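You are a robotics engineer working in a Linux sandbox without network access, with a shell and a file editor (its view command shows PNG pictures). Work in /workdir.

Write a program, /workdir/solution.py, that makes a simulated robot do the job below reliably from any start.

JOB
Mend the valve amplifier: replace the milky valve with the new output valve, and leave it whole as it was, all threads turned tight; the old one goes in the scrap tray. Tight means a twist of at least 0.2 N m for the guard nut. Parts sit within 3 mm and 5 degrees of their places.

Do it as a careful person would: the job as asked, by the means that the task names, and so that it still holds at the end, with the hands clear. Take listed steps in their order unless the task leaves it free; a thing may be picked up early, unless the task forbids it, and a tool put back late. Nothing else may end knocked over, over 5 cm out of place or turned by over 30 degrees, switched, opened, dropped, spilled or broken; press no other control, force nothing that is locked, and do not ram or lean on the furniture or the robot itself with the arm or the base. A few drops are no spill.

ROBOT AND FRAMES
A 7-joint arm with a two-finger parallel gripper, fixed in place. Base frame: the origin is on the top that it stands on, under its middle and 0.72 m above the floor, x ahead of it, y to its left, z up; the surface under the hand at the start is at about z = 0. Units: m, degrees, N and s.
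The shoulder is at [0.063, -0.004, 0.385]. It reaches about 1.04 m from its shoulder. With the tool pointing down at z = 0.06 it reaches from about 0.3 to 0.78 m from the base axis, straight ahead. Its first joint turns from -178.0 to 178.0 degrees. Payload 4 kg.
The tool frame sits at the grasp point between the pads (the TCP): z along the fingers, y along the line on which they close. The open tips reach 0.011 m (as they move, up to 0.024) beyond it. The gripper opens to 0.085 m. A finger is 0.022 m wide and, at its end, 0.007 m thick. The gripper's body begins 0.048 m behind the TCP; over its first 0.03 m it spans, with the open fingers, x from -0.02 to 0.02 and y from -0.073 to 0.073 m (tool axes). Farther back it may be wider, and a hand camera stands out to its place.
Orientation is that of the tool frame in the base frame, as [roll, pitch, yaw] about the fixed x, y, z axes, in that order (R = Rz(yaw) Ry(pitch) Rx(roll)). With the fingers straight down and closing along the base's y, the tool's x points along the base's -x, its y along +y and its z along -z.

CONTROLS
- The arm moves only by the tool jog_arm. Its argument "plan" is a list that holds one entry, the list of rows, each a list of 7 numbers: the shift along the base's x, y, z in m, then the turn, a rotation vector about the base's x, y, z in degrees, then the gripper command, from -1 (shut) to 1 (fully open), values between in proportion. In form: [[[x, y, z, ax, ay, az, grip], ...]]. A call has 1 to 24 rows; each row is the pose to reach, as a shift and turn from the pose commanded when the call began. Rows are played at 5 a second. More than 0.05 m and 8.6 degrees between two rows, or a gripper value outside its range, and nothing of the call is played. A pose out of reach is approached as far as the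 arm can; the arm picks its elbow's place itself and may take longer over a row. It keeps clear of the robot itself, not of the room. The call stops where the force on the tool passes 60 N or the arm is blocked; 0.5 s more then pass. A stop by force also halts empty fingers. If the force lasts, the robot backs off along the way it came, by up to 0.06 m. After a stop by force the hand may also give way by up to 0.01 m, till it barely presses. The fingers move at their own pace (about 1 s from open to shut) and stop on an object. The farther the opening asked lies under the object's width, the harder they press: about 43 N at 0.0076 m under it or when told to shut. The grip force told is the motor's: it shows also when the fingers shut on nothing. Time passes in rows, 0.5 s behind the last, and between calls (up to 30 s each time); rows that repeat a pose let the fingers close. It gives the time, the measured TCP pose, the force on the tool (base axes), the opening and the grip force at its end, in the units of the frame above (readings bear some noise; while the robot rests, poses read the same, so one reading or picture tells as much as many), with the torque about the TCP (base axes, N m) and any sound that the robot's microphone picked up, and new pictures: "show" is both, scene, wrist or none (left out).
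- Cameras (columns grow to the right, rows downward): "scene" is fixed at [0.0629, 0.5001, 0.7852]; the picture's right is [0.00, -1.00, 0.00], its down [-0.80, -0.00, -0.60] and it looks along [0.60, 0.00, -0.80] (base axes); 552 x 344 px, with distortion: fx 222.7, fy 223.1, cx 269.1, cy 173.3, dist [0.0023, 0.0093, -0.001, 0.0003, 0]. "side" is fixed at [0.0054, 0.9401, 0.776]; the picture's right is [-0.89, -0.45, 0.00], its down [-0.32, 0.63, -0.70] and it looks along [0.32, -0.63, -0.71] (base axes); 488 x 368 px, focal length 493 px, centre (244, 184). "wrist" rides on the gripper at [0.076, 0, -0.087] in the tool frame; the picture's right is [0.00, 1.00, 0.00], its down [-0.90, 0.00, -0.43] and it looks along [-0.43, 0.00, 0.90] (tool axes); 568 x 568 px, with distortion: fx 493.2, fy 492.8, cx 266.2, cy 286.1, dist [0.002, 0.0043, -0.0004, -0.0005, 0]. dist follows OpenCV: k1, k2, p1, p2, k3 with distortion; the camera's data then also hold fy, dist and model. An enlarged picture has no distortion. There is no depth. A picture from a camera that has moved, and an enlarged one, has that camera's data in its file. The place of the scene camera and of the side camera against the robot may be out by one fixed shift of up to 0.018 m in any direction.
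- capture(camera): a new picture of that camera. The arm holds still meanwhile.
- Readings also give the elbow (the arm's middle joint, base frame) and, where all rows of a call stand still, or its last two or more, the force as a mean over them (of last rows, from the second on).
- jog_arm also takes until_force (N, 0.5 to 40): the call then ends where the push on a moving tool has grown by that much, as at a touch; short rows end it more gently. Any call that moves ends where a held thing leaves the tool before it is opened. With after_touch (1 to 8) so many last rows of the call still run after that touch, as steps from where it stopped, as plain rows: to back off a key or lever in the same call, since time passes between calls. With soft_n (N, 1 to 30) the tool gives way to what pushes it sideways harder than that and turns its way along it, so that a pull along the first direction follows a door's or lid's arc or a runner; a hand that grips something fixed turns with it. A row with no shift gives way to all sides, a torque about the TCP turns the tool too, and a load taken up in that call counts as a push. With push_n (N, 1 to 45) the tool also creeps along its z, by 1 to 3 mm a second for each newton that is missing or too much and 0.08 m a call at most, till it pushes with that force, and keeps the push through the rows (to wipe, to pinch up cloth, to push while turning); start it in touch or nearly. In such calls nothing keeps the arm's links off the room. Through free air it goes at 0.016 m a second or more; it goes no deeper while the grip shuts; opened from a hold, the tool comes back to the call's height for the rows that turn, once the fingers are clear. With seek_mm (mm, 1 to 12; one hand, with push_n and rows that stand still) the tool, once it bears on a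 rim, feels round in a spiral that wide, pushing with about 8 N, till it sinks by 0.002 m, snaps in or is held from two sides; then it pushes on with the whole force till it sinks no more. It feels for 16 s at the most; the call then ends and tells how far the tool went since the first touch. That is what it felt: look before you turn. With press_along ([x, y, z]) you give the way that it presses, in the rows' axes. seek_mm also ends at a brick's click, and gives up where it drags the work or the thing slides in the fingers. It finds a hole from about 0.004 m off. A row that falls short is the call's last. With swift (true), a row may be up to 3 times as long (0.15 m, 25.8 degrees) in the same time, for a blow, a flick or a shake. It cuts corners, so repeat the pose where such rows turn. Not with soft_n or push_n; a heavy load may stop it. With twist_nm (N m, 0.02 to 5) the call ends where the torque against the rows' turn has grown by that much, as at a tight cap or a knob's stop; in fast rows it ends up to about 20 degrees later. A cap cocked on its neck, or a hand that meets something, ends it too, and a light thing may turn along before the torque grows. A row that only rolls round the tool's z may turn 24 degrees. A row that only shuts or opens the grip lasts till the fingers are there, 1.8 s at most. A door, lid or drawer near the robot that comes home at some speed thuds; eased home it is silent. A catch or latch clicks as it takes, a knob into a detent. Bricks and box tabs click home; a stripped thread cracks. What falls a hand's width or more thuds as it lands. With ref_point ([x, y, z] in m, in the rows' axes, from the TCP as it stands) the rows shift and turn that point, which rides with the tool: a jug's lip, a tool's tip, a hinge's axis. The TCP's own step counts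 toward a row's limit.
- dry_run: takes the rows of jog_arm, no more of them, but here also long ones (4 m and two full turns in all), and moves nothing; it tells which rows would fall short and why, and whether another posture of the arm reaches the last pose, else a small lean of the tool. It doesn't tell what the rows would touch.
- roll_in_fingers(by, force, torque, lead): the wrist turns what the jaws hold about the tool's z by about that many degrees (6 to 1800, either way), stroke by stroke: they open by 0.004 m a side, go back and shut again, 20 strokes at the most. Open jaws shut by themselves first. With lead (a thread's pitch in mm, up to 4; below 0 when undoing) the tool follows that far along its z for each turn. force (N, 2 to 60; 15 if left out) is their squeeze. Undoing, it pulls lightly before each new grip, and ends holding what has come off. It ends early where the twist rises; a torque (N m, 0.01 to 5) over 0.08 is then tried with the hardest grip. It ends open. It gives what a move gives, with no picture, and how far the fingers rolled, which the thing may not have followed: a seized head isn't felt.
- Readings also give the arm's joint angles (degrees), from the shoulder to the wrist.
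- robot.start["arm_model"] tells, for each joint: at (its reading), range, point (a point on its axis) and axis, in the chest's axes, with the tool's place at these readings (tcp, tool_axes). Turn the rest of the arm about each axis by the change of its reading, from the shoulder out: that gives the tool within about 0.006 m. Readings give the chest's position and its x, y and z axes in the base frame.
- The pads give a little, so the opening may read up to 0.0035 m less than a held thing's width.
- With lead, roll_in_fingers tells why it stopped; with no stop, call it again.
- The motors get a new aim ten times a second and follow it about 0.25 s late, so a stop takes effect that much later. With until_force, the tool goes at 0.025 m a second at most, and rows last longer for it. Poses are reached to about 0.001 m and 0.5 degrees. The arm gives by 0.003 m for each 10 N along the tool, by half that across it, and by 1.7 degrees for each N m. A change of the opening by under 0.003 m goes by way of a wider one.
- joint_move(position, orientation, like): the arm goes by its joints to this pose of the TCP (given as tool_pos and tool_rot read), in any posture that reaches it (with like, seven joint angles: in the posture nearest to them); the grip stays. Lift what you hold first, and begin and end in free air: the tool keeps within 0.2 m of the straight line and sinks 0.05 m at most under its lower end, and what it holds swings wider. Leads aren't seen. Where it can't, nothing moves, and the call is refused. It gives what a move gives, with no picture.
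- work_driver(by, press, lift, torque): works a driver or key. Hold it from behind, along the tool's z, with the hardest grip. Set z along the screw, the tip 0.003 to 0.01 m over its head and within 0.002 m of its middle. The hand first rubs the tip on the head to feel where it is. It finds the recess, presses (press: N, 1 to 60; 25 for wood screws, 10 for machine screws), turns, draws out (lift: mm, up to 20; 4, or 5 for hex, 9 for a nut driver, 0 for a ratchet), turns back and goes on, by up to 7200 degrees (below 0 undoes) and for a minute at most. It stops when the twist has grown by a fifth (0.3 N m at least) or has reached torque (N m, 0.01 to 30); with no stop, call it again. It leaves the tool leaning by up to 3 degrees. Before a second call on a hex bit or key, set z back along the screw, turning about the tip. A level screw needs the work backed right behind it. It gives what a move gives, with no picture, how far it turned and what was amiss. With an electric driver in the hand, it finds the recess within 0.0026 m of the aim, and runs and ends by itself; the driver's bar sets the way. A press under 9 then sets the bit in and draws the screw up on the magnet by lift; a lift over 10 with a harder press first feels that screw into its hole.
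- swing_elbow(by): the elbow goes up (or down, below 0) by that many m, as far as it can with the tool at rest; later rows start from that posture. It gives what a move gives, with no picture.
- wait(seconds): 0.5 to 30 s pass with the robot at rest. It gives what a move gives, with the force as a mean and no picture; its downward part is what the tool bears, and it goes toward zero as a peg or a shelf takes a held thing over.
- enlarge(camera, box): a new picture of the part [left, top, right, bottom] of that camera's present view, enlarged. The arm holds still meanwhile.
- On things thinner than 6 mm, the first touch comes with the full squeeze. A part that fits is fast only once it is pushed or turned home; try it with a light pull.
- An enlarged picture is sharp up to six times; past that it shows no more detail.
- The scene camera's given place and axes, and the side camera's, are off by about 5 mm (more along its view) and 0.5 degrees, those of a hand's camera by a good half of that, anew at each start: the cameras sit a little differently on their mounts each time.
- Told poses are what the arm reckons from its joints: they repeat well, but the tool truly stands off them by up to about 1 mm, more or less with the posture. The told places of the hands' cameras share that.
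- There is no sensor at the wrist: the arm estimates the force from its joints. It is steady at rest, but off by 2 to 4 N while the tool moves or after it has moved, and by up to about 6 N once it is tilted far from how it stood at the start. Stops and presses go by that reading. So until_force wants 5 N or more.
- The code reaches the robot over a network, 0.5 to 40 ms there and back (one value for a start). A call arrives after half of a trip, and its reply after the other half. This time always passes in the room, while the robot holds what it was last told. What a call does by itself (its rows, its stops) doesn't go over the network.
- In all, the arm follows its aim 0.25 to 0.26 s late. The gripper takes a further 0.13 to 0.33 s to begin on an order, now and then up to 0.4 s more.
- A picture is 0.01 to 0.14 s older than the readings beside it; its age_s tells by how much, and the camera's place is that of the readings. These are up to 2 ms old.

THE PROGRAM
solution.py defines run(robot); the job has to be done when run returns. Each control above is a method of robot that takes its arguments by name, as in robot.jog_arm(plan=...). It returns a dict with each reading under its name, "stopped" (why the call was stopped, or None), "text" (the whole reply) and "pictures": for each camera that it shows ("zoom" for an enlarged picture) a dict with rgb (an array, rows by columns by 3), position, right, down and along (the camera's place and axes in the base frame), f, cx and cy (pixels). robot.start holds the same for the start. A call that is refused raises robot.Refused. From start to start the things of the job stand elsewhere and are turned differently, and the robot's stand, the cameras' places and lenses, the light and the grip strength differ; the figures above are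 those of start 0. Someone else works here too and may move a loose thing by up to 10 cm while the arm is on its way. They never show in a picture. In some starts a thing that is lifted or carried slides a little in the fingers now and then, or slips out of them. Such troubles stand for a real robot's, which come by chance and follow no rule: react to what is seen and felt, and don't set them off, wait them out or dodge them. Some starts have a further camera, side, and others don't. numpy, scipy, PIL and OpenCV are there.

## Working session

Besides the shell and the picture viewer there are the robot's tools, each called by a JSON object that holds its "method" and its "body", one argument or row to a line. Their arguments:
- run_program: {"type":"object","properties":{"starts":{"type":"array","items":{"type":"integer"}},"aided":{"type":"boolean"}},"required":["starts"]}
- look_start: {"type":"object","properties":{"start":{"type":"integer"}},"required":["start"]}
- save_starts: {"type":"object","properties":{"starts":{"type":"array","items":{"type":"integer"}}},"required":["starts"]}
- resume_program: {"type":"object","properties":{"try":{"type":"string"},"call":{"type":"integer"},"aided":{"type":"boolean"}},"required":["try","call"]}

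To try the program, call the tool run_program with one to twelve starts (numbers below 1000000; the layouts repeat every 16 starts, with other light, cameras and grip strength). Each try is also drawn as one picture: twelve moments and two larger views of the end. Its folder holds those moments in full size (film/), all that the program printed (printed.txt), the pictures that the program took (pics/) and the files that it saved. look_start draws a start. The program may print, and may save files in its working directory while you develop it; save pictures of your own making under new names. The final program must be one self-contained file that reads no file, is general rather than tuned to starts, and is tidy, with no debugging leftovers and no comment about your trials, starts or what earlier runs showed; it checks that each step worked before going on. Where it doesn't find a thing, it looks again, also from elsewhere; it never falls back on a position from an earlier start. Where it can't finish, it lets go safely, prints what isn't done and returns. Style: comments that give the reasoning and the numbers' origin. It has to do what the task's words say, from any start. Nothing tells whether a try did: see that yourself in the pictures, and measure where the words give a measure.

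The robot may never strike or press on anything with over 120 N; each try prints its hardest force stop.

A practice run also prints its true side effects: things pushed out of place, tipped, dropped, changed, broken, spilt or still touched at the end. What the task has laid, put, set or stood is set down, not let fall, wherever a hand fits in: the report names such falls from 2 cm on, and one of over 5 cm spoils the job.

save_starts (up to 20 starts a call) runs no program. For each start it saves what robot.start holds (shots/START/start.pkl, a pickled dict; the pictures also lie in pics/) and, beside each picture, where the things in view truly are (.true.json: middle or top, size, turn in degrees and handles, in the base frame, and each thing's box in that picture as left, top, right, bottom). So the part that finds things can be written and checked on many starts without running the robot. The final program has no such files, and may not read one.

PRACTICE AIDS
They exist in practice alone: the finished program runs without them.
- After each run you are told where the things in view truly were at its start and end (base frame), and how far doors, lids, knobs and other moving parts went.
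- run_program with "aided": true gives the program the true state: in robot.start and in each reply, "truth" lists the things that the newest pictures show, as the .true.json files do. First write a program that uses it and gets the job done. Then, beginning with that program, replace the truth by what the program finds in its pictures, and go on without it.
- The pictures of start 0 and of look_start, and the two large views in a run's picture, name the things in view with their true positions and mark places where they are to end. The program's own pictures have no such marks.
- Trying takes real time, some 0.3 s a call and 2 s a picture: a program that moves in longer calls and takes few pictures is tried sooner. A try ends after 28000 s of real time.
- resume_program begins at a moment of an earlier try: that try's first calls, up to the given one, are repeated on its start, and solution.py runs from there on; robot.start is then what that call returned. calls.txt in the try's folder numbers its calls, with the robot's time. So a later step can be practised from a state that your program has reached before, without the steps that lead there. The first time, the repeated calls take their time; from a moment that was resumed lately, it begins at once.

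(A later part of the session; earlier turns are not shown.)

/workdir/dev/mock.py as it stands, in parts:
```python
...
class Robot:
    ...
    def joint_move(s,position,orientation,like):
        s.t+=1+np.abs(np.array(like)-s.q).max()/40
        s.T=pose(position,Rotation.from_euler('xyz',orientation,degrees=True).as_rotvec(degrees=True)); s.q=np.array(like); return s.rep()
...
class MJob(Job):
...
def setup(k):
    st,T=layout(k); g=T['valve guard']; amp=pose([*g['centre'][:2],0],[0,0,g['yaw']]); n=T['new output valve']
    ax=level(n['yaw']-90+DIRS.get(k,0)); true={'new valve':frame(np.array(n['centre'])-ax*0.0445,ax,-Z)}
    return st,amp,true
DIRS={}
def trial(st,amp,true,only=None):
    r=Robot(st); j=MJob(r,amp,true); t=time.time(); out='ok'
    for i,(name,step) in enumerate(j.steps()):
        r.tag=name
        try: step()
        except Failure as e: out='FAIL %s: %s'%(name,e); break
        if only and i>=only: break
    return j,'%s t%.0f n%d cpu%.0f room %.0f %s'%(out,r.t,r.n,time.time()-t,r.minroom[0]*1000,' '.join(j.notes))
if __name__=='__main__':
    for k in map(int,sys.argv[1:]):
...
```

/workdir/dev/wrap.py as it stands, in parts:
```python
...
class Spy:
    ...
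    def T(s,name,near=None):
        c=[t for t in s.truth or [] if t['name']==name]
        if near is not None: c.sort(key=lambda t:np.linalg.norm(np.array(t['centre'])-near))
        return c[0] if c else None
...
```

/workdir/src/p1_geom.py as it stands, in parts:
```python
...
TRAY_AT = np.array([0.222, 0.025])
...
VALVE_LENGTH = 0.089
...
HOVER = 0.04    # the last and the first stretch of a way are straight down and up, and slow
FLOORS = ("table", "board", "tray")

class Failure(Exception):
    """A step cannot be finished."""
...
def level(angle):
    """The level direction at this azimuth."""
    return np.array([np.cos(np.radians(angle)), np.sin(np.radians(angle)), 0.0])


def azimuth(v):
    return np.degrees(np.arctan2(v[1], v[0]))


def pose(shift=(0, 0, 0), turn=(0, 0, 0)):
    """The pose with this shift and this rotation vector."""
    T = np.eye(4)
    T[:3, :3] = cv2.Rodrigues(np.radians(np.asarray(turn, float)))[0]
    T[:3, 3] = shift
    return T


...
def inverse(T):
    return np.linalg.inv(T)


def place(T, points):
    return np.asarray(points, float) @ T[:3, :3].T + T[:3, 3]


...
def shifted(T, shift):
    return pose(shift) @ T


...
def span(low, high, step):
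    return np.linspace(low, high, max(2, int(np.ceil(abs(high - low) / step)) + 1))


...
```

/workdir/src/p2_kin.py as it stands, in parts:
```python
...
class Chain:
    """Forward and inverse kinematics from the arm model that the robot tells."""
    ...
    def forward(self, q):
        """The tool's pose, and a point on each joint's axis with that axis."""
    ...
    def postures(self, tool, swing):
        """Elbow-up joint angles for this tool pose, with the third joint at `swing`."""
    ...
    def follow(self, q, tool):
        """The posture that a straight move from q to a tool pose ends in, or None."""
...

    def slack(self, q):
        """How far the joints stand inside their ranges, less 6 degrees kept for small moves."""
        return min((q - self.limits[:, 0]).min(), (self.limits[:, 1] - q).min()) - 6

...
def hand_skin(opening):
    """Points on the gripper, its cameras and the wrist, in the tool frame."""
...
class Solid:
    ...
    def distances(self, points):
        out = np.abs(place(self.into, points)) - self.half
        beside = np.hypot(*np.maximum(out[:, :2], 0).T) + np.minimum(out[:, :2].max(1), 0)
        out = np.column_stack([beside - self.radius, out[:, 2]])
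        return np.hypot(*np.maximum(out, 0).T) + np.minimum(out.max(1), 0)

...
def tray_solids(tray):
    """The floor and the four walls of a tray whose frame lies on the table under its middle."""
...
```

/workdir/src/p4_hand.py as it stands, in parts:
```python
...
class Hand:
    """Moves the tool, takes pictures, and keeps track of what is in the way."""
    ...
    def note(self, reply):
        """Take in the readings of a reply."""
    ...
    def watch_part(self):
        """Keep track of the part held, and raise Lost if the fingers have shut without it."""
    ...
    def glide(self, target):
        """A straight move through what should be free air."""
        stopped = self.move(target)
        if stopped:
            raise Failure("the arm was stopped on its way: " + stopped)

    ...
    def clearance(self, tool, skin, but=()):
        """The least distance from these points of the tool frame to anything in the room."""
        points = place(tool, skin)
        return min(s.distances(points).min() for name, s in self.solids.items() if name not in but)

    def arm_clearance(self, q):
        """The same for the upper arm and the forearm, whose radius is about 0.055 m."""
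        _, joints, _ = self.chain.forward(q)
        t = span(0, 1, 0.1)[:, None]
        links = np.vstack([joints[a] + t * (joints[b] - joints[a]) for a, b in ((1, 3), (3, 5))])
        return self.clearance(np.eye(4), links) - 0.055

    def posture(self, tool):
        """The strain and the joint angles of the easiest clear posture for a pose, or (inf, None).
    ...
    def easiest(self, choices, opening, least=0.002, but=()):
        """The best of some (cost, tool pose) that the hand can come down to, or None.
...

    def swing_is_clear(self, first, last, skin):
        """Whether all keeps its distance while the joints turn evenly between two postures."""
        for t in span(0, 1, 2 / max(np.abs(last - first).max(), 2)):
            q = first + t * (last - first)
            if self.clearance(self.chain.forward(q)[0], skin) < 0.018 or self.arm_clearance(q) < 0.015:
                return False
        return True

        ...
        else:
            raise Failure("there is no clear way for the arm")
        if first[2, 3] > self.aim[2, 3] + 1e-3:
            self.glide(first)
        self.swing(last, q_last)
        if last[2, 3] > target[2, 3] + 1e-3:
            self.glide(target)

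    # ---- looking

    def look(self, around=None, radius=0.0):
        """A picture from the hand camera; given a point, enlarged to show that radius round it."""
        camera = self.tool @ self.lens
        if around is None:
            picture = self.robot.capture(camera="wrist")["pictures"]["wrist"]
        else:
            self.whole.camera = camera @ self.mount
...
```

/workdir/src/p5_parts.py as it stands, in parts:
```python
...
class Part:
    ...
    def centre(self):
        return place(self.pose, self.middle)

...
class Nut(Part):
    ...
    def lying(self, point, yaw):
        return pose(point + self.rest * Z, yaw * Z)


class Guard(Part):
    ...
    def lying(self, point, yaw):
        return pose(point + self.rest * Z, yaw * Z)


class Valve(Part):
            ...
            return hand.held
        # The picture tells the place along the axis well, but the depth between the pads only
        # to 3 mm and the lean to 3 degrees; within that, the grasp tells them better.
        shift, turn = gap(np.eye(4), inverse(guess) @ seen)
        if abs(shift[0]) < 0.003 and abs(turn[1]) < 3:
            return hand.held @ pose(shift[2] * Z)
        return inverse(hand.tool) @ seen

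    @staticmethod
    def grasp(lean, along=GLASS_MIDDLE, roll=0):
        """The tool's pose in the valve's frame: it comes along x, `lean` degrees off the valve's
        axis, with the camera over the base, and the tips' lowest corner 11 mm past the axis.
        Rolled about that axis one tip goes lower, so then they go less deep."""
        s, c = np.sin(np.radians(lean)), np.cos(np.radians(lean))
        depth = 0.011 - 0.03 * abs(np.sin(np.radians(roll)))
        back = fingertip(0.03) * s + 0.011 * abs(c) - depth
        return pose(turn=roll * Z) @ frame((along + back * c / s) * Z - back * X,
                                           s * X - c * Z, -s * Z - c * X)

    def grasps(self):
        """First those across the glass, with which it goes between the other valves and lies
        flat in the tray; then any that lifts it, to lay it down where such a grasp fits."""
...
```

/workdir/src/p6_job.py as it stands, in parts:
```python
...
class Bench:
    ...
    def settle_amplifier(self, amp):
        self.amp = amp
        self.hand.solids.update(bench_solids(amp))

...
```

```bash
cd /workdir && cat > /tmp/t1.py <<'E'
import sys; sys.argv=['x']
exec(open('/workdir/dev/mock.py').read().replace("__name__=='__main__'","False"))
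def dbg(self,target):
    skin = hand_skin(self.width)
    if self.part is not None: skin = np.vstack([skin, place(self.held, self.part.skin)])
    print('from',self.joints,self.aim[:3,3],'to',self.posture(target)[1],target[:3,3])
    for height in np.arange(min(self.aim[2, 3], target[2, 3]), 0.62, 0.06):
        first, last = [shifted(T, max(height - T[2, 3], 0) * Z) for T in (self.aim, target)]
        a,b = self.chain.follow(self.joints, first), self.posture(last)[1]
        s=''
        if a is not None and b is not None:
            w=(1,)
            for t in span(0,1,0.02):
                q=a+t*(b-a); T,j,_=self.chain.forward(q); P=place(T,skin)
                w=min(w,min((x.distances(P).min(),str(n),t) for n,x in self.solids.items()),(self.arm_clearance(q),'arm',t))
            s=w
        print('%.2f'%height,None if a is None else a.round(),None if b is None else b.round(),s)
old=Hand.travel
def trv(self,t):
    try: old(self,t)
    except Failure: dbg(self,t); raise
Hand.travel=trv
for k,d in ((4,0),(0,180),(14,180)):
    DIRS[k]=d; print(k,d,trial(*setup(k))[1][:50],flush=True)
print(Chain(setup(0)[0]).limits.T)
E
python3 /tmp/t1.py
```

```text
from [-135.1  -40.7  -83.1   93.6  -40.4   91.7 -127.3] [ 0.45 -0.04  0.4 ] to [ 11.12   8.44   0.   106.98  -2.43  44.02   3.15] [0.5  0.1  0.38]
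0.38 [-135.  -41.  -83.   93.  -40.   92. -127.] [ 11.   8.   0. 107.  -2.  44.   3.] (np.float64(-0.022058599226998106), 'arm', np.float64(0.44))
0.44 [-135.  -38.  -82.   87.  -38.   97. -130.] [11.  6.  0. 99. -2. 55.  3.] (np.float64(-0.021540729748259164), 'arm', np.float64(0.44))
0.50 [-137.  -35.  -81.   77.  -36.  106. -133.] [11.  4.  0. 89. -2. 66.  2.] (np.float64(-0.013993990981720487), 'arm', np.float64(0.44))
0.56 [-142.  -33.  -82.   65.  -36.  115. -136.] [11.  5.  0. 78. -2. 77.  2.] (np.float64(-0.002168413500227402), 'arm', np.float64(0.44))
0.62 None [11.  7.  0. 64. -2. 89.  1.] 
4 0 FAIL find the amplifier and the new valve: there i
from [  70.27   77.21    0.27   30.03   14.49   72.71 -137.44] [0.37 0.65 0.08] to [ 85.48  70.94 -25.   110.09  85.97 103.54  -0.9 ] [0.27 0.39 0.19]
0.08 [  70.   77.    0.   30.   14.   73. -137.] [ 85.  71. -25. 110.  86. 104.  -1.] (np.float64(-0.03248103984767879), 'chassis', np.float64(0.28))
0.14 [  70.   73.    0.   28.   14.   78. -136.] [ 85.  71. -25. 110.  86. 104.  -1.] (np.float64(-0.031869659949855994), 'transformers', np.float64(0.3))
0.20 [  70.   71.   -0.   23.   14.   86. -134.] [ 86.  68. -25. 111.  85. 103.   1.] (np.float64(-0.01584625266176453), "('socket', -0.056)", np.float64(0.5))
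0.26 [  70.   71.    0.   10.   14.   98. -131.] [ 86.  59. -25. 114.  82. 102.   6.] (np.float64(0.0012867803093706885), "('post', -0.105)", np.float64(0.36))
0.32 None [ 86.  50. -25. 115.  80. 102.  14.] 
0.38 None [ 86.  41. -25. 114.  79. 102.  23.] 
0.44 None [ 86.  33. -25. 112.  78. 102.  33.] 
0.50 None [ 85.  26. -25. 108.  78. 103.  43.] 
0.56 None [ 85.  21. -25. 103.  79. 104.  54.] 
0 180 FAIL plug in the new valve: there is no clear way 
from [  7.64  79.24   0.04  25.26  -6.62  88.02 107.46] [0.7  0.12 0.08] to [ 57.3   66.52   0.   118.91  78.7   78.9   -5.4 ] [0.47 0.08 0.19]
0.08 [  8.  79.   0.  25.  -7.  88. 107.] [ 57.  67.   0. 119.  79.  79.  -5.] (np.float64(-0.03249957880536216), 'chassis', np.float64(0.32))
0.14 [  8.  75.   0.  23.  -7.  94. 107.] [ 57.  67.   0. 119.  79.  79.  -5.] (np.float64(-0.03233916672799042), 'chassis', np.float64(0.4))
0.20 [  8.  73.   0.  17.  -7. 102. 106.] [ 57.  64.   0. 120.  78.  79.  -4.] (np.float64(-0.016031226019780395), "('socket', 0.0)", np.float64(0.58))
0.26 None [ 57.  54.   0. 123.  77.  81.   3.] 
0.32 None [ 57.  44.   0. 124.  76.  83.  11.] 
0.38 None [ 57.  35.   0. 124.  75.  85.  21.] 
0.44 None [ 57.  26.   0. 121.  74.  88.  32.] 
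0.50 None [ 57.  19.   0. 117.  74.  91.  43.] 
0.56 None [ 57.  13.   0. 111.  75.  94.  54.] 
14 180 FAIL plug in the new valve: there is no clear way 
[[-175. -126. -175.    2. -175. -117. -175.]
 [ 175.  126.  175.  145.  175.  117.  175.]]
```

```bash
cd /workdir && cp -r src /tmp/src_bak1 && python3 - <<'E'
import re
p='/workdir/src/p4_hand.py'; s=open(p).read()
a=s.index("    def swing_is_clear"); b=s.index("    # ---- looking")
s=s[:a]+'''    def way_is_clear(self, postures, skin):
        """Whether all keeps its distance while the joints turn evenly from posture to posture."""
        along = [first + t * (last - first) for first, last in zip(postures, postures[1:])
                 for t in span(0, 1, 2 / max(np.abs(last - first).max(), 2))]
        return all(self.clearance(self.chain.forward(q)[0], skin) > 0.018
                   and self.arm_clearance(q) > 0.015
                   for q in np.random.default_rng(0).permutation(along))

    def lifts(self, tool, q, heights):
        """For each height, the pose and the posture lifted straight up to it or as far as can be."""
        found = []
        for height in heights:
            higher = shifted(tool, max(height - tool[2, 3], 0) * Z)
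            reached = self.chain.follow(q, higher)
            if reached is not None and self.chain.slack(reached) > min(0, self.chain.slack(q)) - 1 \\
                    and reached[3] > min(q[3], LEAST_BEND) - 1:
                tool, q = higher, reached
            found.append((tool, q))
        return found

    def swing(self, q, target=None):
        """Go to a posture by the joints.  In legs of 45 degrees the arm keeps to the way checked."""
        first, count = self.joints, int(np.abs(q - self.joints).max() / 45) + 1
        for k in range(1, count + 1):
            like = first + (q - first) * k / count
            leg = target if k == count and target is not None else self.chain.forward(like)[0]
            angles = Rotation.from_matrix(leg[:3, :3]).as_euler("xyz", degrees=True)
            reply = self.note(self.robot.joint_move(
                position=leg[:3, 3].tolist(), orientation=angles.tolist(), like=like.tolist()))
            self.aim = self.tool if reply["stopped"] else leg
            self.watch_part()
            if reply["stopped"]:
                raise Failure("the arm was stopped on its way: " + reply["stopped"])

    def travel(self, target):
        """Go to a pose in free air by the lowest clear way: straight up, across by the joints,
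        and straight down.  Where that isn't enough, the shoulder raises the arm in between."""
        skin = hand_skin(self.width)
        if self.part is not None:
            skin = np.vstack([skin, place(self.held, self.part.skin)])
        goal = self.posture(target)[1]
        if goal is None:
            raise Failure("the place is out of the arm's reach")
        heights = np.arange(min(self.aim[2, 3], target[2, 3]), 0.55, 0.02)
        ends = zip(heights, self.lifts(self.aim, self.joints, heights), self.lifts(target, goal, heights))
        ways = [(height + 0.015 * rise, rise, first, last)
                for height, first, last in ends for rise in (0, 10, 20, 40)]
        for _, rise, (first, q_first), (last, q_last) in sorted(ways, key=lambda way: way[0]):
            between = [self.chain.raised(q, rise) for q in (q_first, q_last) if rise]
            if self.way_is_clear([q_first, *between, q_last], skin):
                break
        else:
            raise Failure("there is no clear way for the arm")
        if first[2, 3] > self.aim[2, 3] + 1e-3:
            self.glide(first)
        for q in between:
            self.swing(q)
        self.swing(q_last, last)
        if last[2, 3] > target[2, 3] + 1e-3:
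            self.glide(target)

'''+s[b:]
open(p,'w').write(s)
p='/workdir/src/p2_kin.py'; s=open(p).read()
s=s.replace('''    def slack(self, q):''','''    @staticmethod
    def raised(q, angle):
        """The posture with the upper arm nearer to upright by this angle."""
        return q - np.clip(q[1], -angle, angle) * np.eye(7)[1]

    def slack(self, q):''')
open(p,'w').write(s)
p='/workdir/src/p1_geom.py'; s=open(p).read()
s=s.replace('''FLOORS = (''','''LEAST_BEND = 20  # with the elbow straighter than this, the arm moves jerkily
FLOORS = (''')
open(p,'w').write(s)
E
(python3 dev/mock.py 0 3 4 > /tmp/a.txt 2>&1 & python3 dev/mock.py 11 14 5 > /tmp/b.txt 2>&1; wait; cat /tmp/a.txt /tmp/b.txt | cut -c1-60,110-)
```

```text
0 0 ok t771 n310 cpu24 room 45 nut@[-0.22 -0.18] nut@[-0.16  51 mil@[0.22 0.03] new lean 70 along 57 str 16
0 180 ok t783 n317 cpu28 room 43 nut@[-0.22 -0.18] nut@[-0.1tr 51 mil@[0.22 0.03] new lean 80 along 57 str 41
3 0 ok t784 n319 cpu24 room 63 nut@[-0.24 -0.18] nut@[-0.2   25 mil@[0.22 0.02] new lean 80 along 56 str 84
3 180 ok t768 n310 cpu20 room 63 nut@[-0.24 -0.18] nut@[-0.2tr 25 mil@[0.22 0.02] new lean 70 along 57 str 21
4 0 ok t780 n316 cpu21 room 66 nut@[-0.22 -0.18] nut@[-0.28  25 mil@[0.22 0.03] new lean 70 along 57 str 29
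4 180 ok t781 n316 cpu22 room 66 nut@[-0.22 -0.18] nut@[-0.2tr 25 mil@[0.22 0.03] new lean 80 along 56 str 31
11 0 ok t765 n309 cpu24 room 56 nut@[-0.22 -0.18] nut@[-0.16r 23 mil@[0.22 0.02] new lean 80 along 57 str 56
11 180 ok t764 n308 cpu23 room 56 nut@[-0.22 -0.18] nut@[-0.str 23 mil@[0.22 0.02] new lean 70 along 59 str 26
14 0 ok t778 n314 cpu25 room 88 nut@[-0.22 -0.18] nut@[-0.28r 24 mil@[0.22 0.02] new lean 70 along 57 str 19
14 180 ok t776 n314 cpu26 room 88 nut@[-0.22 -0.18] nut@[-0.str 24 mil@[0.22 0.02] new lean 80 along 57 str 69
the new valve has to be gripped another way; trying again
5 0 ok t823 n336 cpu26 room 68 nut@[-0.22 -0.18] nut@[-0.28  25 mil@[0.22 0.03] new lean 90 along 22 str 7 new@[-0.12 -0.28] new lean 70 along 57 str 24
5 180 ok t787 n318 cpu22 room 68 nut@[-0.22 -0.18] nut@[-0.2tr 25 mil@[0.22 0.03] new lean 60 along 62 str 44
```

```bash
cd /workdir && cat > /tmp/t2.py <<'E'
import sys; seed=int(sys.argv[1]); sys.argv=['x']
exec(open('/workdir/dev/mock.py').read().replace("__name__=='__main__'","False"))
rng=np.random.default_rng(seed)
def others(self,leans,rolls):
    e=pose(VALVE_LENGTH * Z, 180 * X)
    return [(abs(lean - 90) + 3 * abs(roll) + 1000 * abs(along - VALVE_LENGTH / 2), self.pose @ end @ self.grasp(lean, along, roll))
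                 for lean in leans for roll in rolls
                 for along in (0.022, 0.034, 0.045, 0.056, 0.067) for end in (np.eye(4), e)]
n=0; bad=0
cases=[(15,None)]*(seed==0)
while len(cases)<70: cases.append((rng.integers(16),1))
for k,r in cases:
    st,amp,true=setup(k); rb=Robot(st); j=MJob(rb,amp,true); j.settle_amplifier(amp); h=j.hand
    h.solids.update(tray_solids(amp@pose((*TRAY_AT,0))))
    v=Valve('v',true['new valve'])
    if r:
        for _ in range(100):
            c=v.centre()+rng.uniform(0.02,0.1)*level(rng.uniform(0,360)); c[2]=0.009
            T=v.lying(c,rng.uniform(0,360))
            if h.clearance(T,v.skin,FLOORS)>0.004: break
        v.pose=T
    a=h.easiest(others(v,(60,75,90,105,120),(0,10,-10)),v.opening)
    if a is None:
        b=h.easiest(others(v,(30,45,60,75,90,105,120,135,150),(0,10,-10,20,-20)),v.opening)
        L=inverse(amp)@v.pose
        print(k,place(L,v.middle)[:2]*1000,round(azimuth(L[:3,2])),'room %.0f'%(1000*h.clearance(v.pose,v.skin,FLOORS)),'reach %.2f'%np.hypot(*(v.centre()[:2]-[.06,0])),None if b is None else ('tool z',(inverse(amp)@b)[:3,2]),flush=True)
E
(python3 /tmp/t2.py 0 > /tmp/a.txt 2>&1 & python3 /tmp/t2.py 1 > /tmp/b.txt 2>&1; wait; cat /tmp/a.txt /tmp/b.txt)
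```

```text
15 [-164.05    8.49] -89 room 10 reach 0.71 None
6 [-369.43    6.53] 77 room 111 reach 0.89 None
15 [-156.44   96.58] 91 room 9 reach 0.74 None
15 [-171.29   66.61] -73 room 12 reach 0.74 ('tool z', array([ 0.14,  0.57, -0.81]))
3 [-166.57   -4.77] 94 room 7 reach 0.66 ('tool z', array([ 0.19,  0.72, -0.66]))
6 [-352.92   10.03] -135 room 81 reach 0.88 ('tool z', array([-0.56, -0.14, -0.81]))
1 [-264.84   36.75] -112 room 19 reach 0.80 ('tool z', array([-0.32,  0.13, -0.94]))
15 [-154.4   -11.42] -91 room 7 reach 0.69 None
15 [-167.46   65.44] -111 room 9 reach 0.74 None
15 [-163.88   55.62] -74 room 5 reach 0.73 ('tool z', array([ 0.15,  0.56, -0.81]))
1 [-313.38   34.44] -109 room 64 reach 0.84 ('tool z', array([-0.32,  0.11, -0.94]))
```

```bash
cd /workdir && cat > /tmp/t3.py <<'E'
import sys; sys.argv=['x']
exec(open('/workdir/dev/mock.py').read().replace("__name__=='__main__'","False"))
st,amp,true=setup(15); rb=Robot(st); j=MJob(rb,amp,true); j.settle_amplifier(amp); h=j.hand
v=Valve('v',true['new valve']); skin=hand_skin(v.opening); e=pose(VALVE_LENGTH * Z, 180 * X)
res=[]
for lean in (20,30,45,60,75,90,105,120,135,150):
  for roll in (0,10,-10,20,-20,30,-30):
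    for along in (0.016,0.022,0.034,0.045,0.056,0.067,0.075):
      for k,end in enumerate((np.eye(4),e)):
        T=v.pose@end@v.grasp(lean,along,roll); P=place(T,skin)
        d=sorted((s.distances(P).min(),str(n)) for n,s in h.solids.items() if n not in FLOORS)[0]
        f=min(h.solids[n].distances(P).min() for n in ('table','board'))
        res.append((round(d[0]*1000,1),d[1],round(f*1000,1),lean,roll,along,k,T))
res.sort(key=lambda r:-r[0])
for r in res[:25]: print(r[:-1],(inverse(amp)@r[-1])[:3,2],'strain %.0f'%h.posture(r[-1])[0])
E
python3 /tmp/t3.py; ls shots/15/pics
```

```text
(np.float64(17.8), 'chassis', np.float64(5.2), 20, 30, 0.075, 0) [ 0.15  0.94 -0.3 ] strain inf
(np.float64(12.4), 'chassis', np.float64(5.1), 20, 30, 0.067, 0) [ 0.15  0.94 -0.3 ] strain inf
(np.float64(10.5), 'chassis', np.float64(6.4), 60, -30, 0.075, 1) [ 0.44 -0.49 -0.75] strain inf
(np.float64(10.4), 'chassis', np.float64(6.5), 75, -30, 0.075, 1) [ 0.49 -0.25 -0.84] strain inf
(np.float64(10.4), 'chassis', np.float64(6.5), 105, 30, 0.016, 0) [ 0.49 -0.25 -0.84] strain inf
(np.float64(10.4), 'chassis', np.float64(6.4), 120, 30, 0.016, 0) [ 0.44 -0.49 -0.75] strain inf
(np.float64(10.3), 'chassis', np.float64(6.4), 45, -30, 0.075, 1) [ 0.37 -0.7  -0.61] strain inf
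(np.float64(10.2), 'chassis', np.float64(6.4), 45, -30, 0.067, 1) [ 0.37 -0.7  -0.61] strain inf
(np.float64(9.0), 'chassis', np.float64(6.2), 30, 30, 0.075, 0) [ 0.23  0.87 -0.43] strain inf
(np.float64(8.6), 'stand', np.float64(6.4), 60, -30, 0.067, 1) [ 0.44 -0.49 -0.75] strain inf
(np.float64(8.6), 'stand', np.float64(6.4), 120, 30, 0.022, 0) [ 0.44 -0.49 -0.75] strain inf
(np.float64(8.4), 'chassis', np.float64(6.4), 45, 30, 0.075, 0) [ 0.34  0.71 -0.61] strain inf
(np.float64(8.2), 'chassis', np.float64(-7.1), 150, -30, 0.016, 1) [ 0.23  0.87 -0.43] strain inf
(np.float64(7.8), 'chassis', np.float64(6.2), 30, 30, 0.067, 0) [ 0.23  0.87 -0.43] strain inf
(np.float64(7.8), 'chassis', np.float64(-7.1), 150, -30, 0.022, 1) [ 0.23  0.87 -0.43] strain inf
(np.float64(7.7), 'stand', np.float64(6.5), 90, -30, 0.075, 1) [ 0.5   0.01 -0.87] strain inf
(np.float64(7.5), 'chassis', np.float64(5.1), 20, 30, 0.045, 0) [ 0.15  0.94 -0.3 ] strain inf
(np.float64(7.3), 'chassis', np.float64(5.1), 20, 30, 0.056, 0) [ 0.15  0.94 -0.3 ] strain inf
(np.float64(7.2), 'stand', np.float64(6.4), 135, -30, 0.016, 1) [ 0.34  0.71 -0.61] strain inf
(np.float64(6.6), 'chassis', np.float64(5.1), 20, -30, 0.075, 0) [-0.19  0.94 -0.3 ] strain 61
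(np.float64(6.5), 'stand', np.float64(6.2), 30, 30, 0.056, 0) [ 0.23  0.87 -0.43] strain inf
(np.float64(6.0), 'stand', np.float64(6.4), 45, -30, 0.056, 1) [ 0.37 -0.7  -0.61] strain inf
(np.float64(5.8), 'chassis', np.float64(6.3), 20, 20, 0.075, 0) [ 0.1   0.94 -0.32] strain inf
(np.float64(5.8), 'stand', np.float64(6.5), 90, 30, 0.016, 0) [ 0.5   0.01 -0.87] strain inf
(np.float64(5.8), 'stand', np.float64(-7.1), 150, -30, 0.034, 1) [ 0.23  0.87 -0.43] strain inf
000_scene.json
000_scene.png
000_scene.true.json
000_side.json
000_side.png
000_side.true.json
000_wrist.json
000_wrist.png
000_wrist.true.json
```

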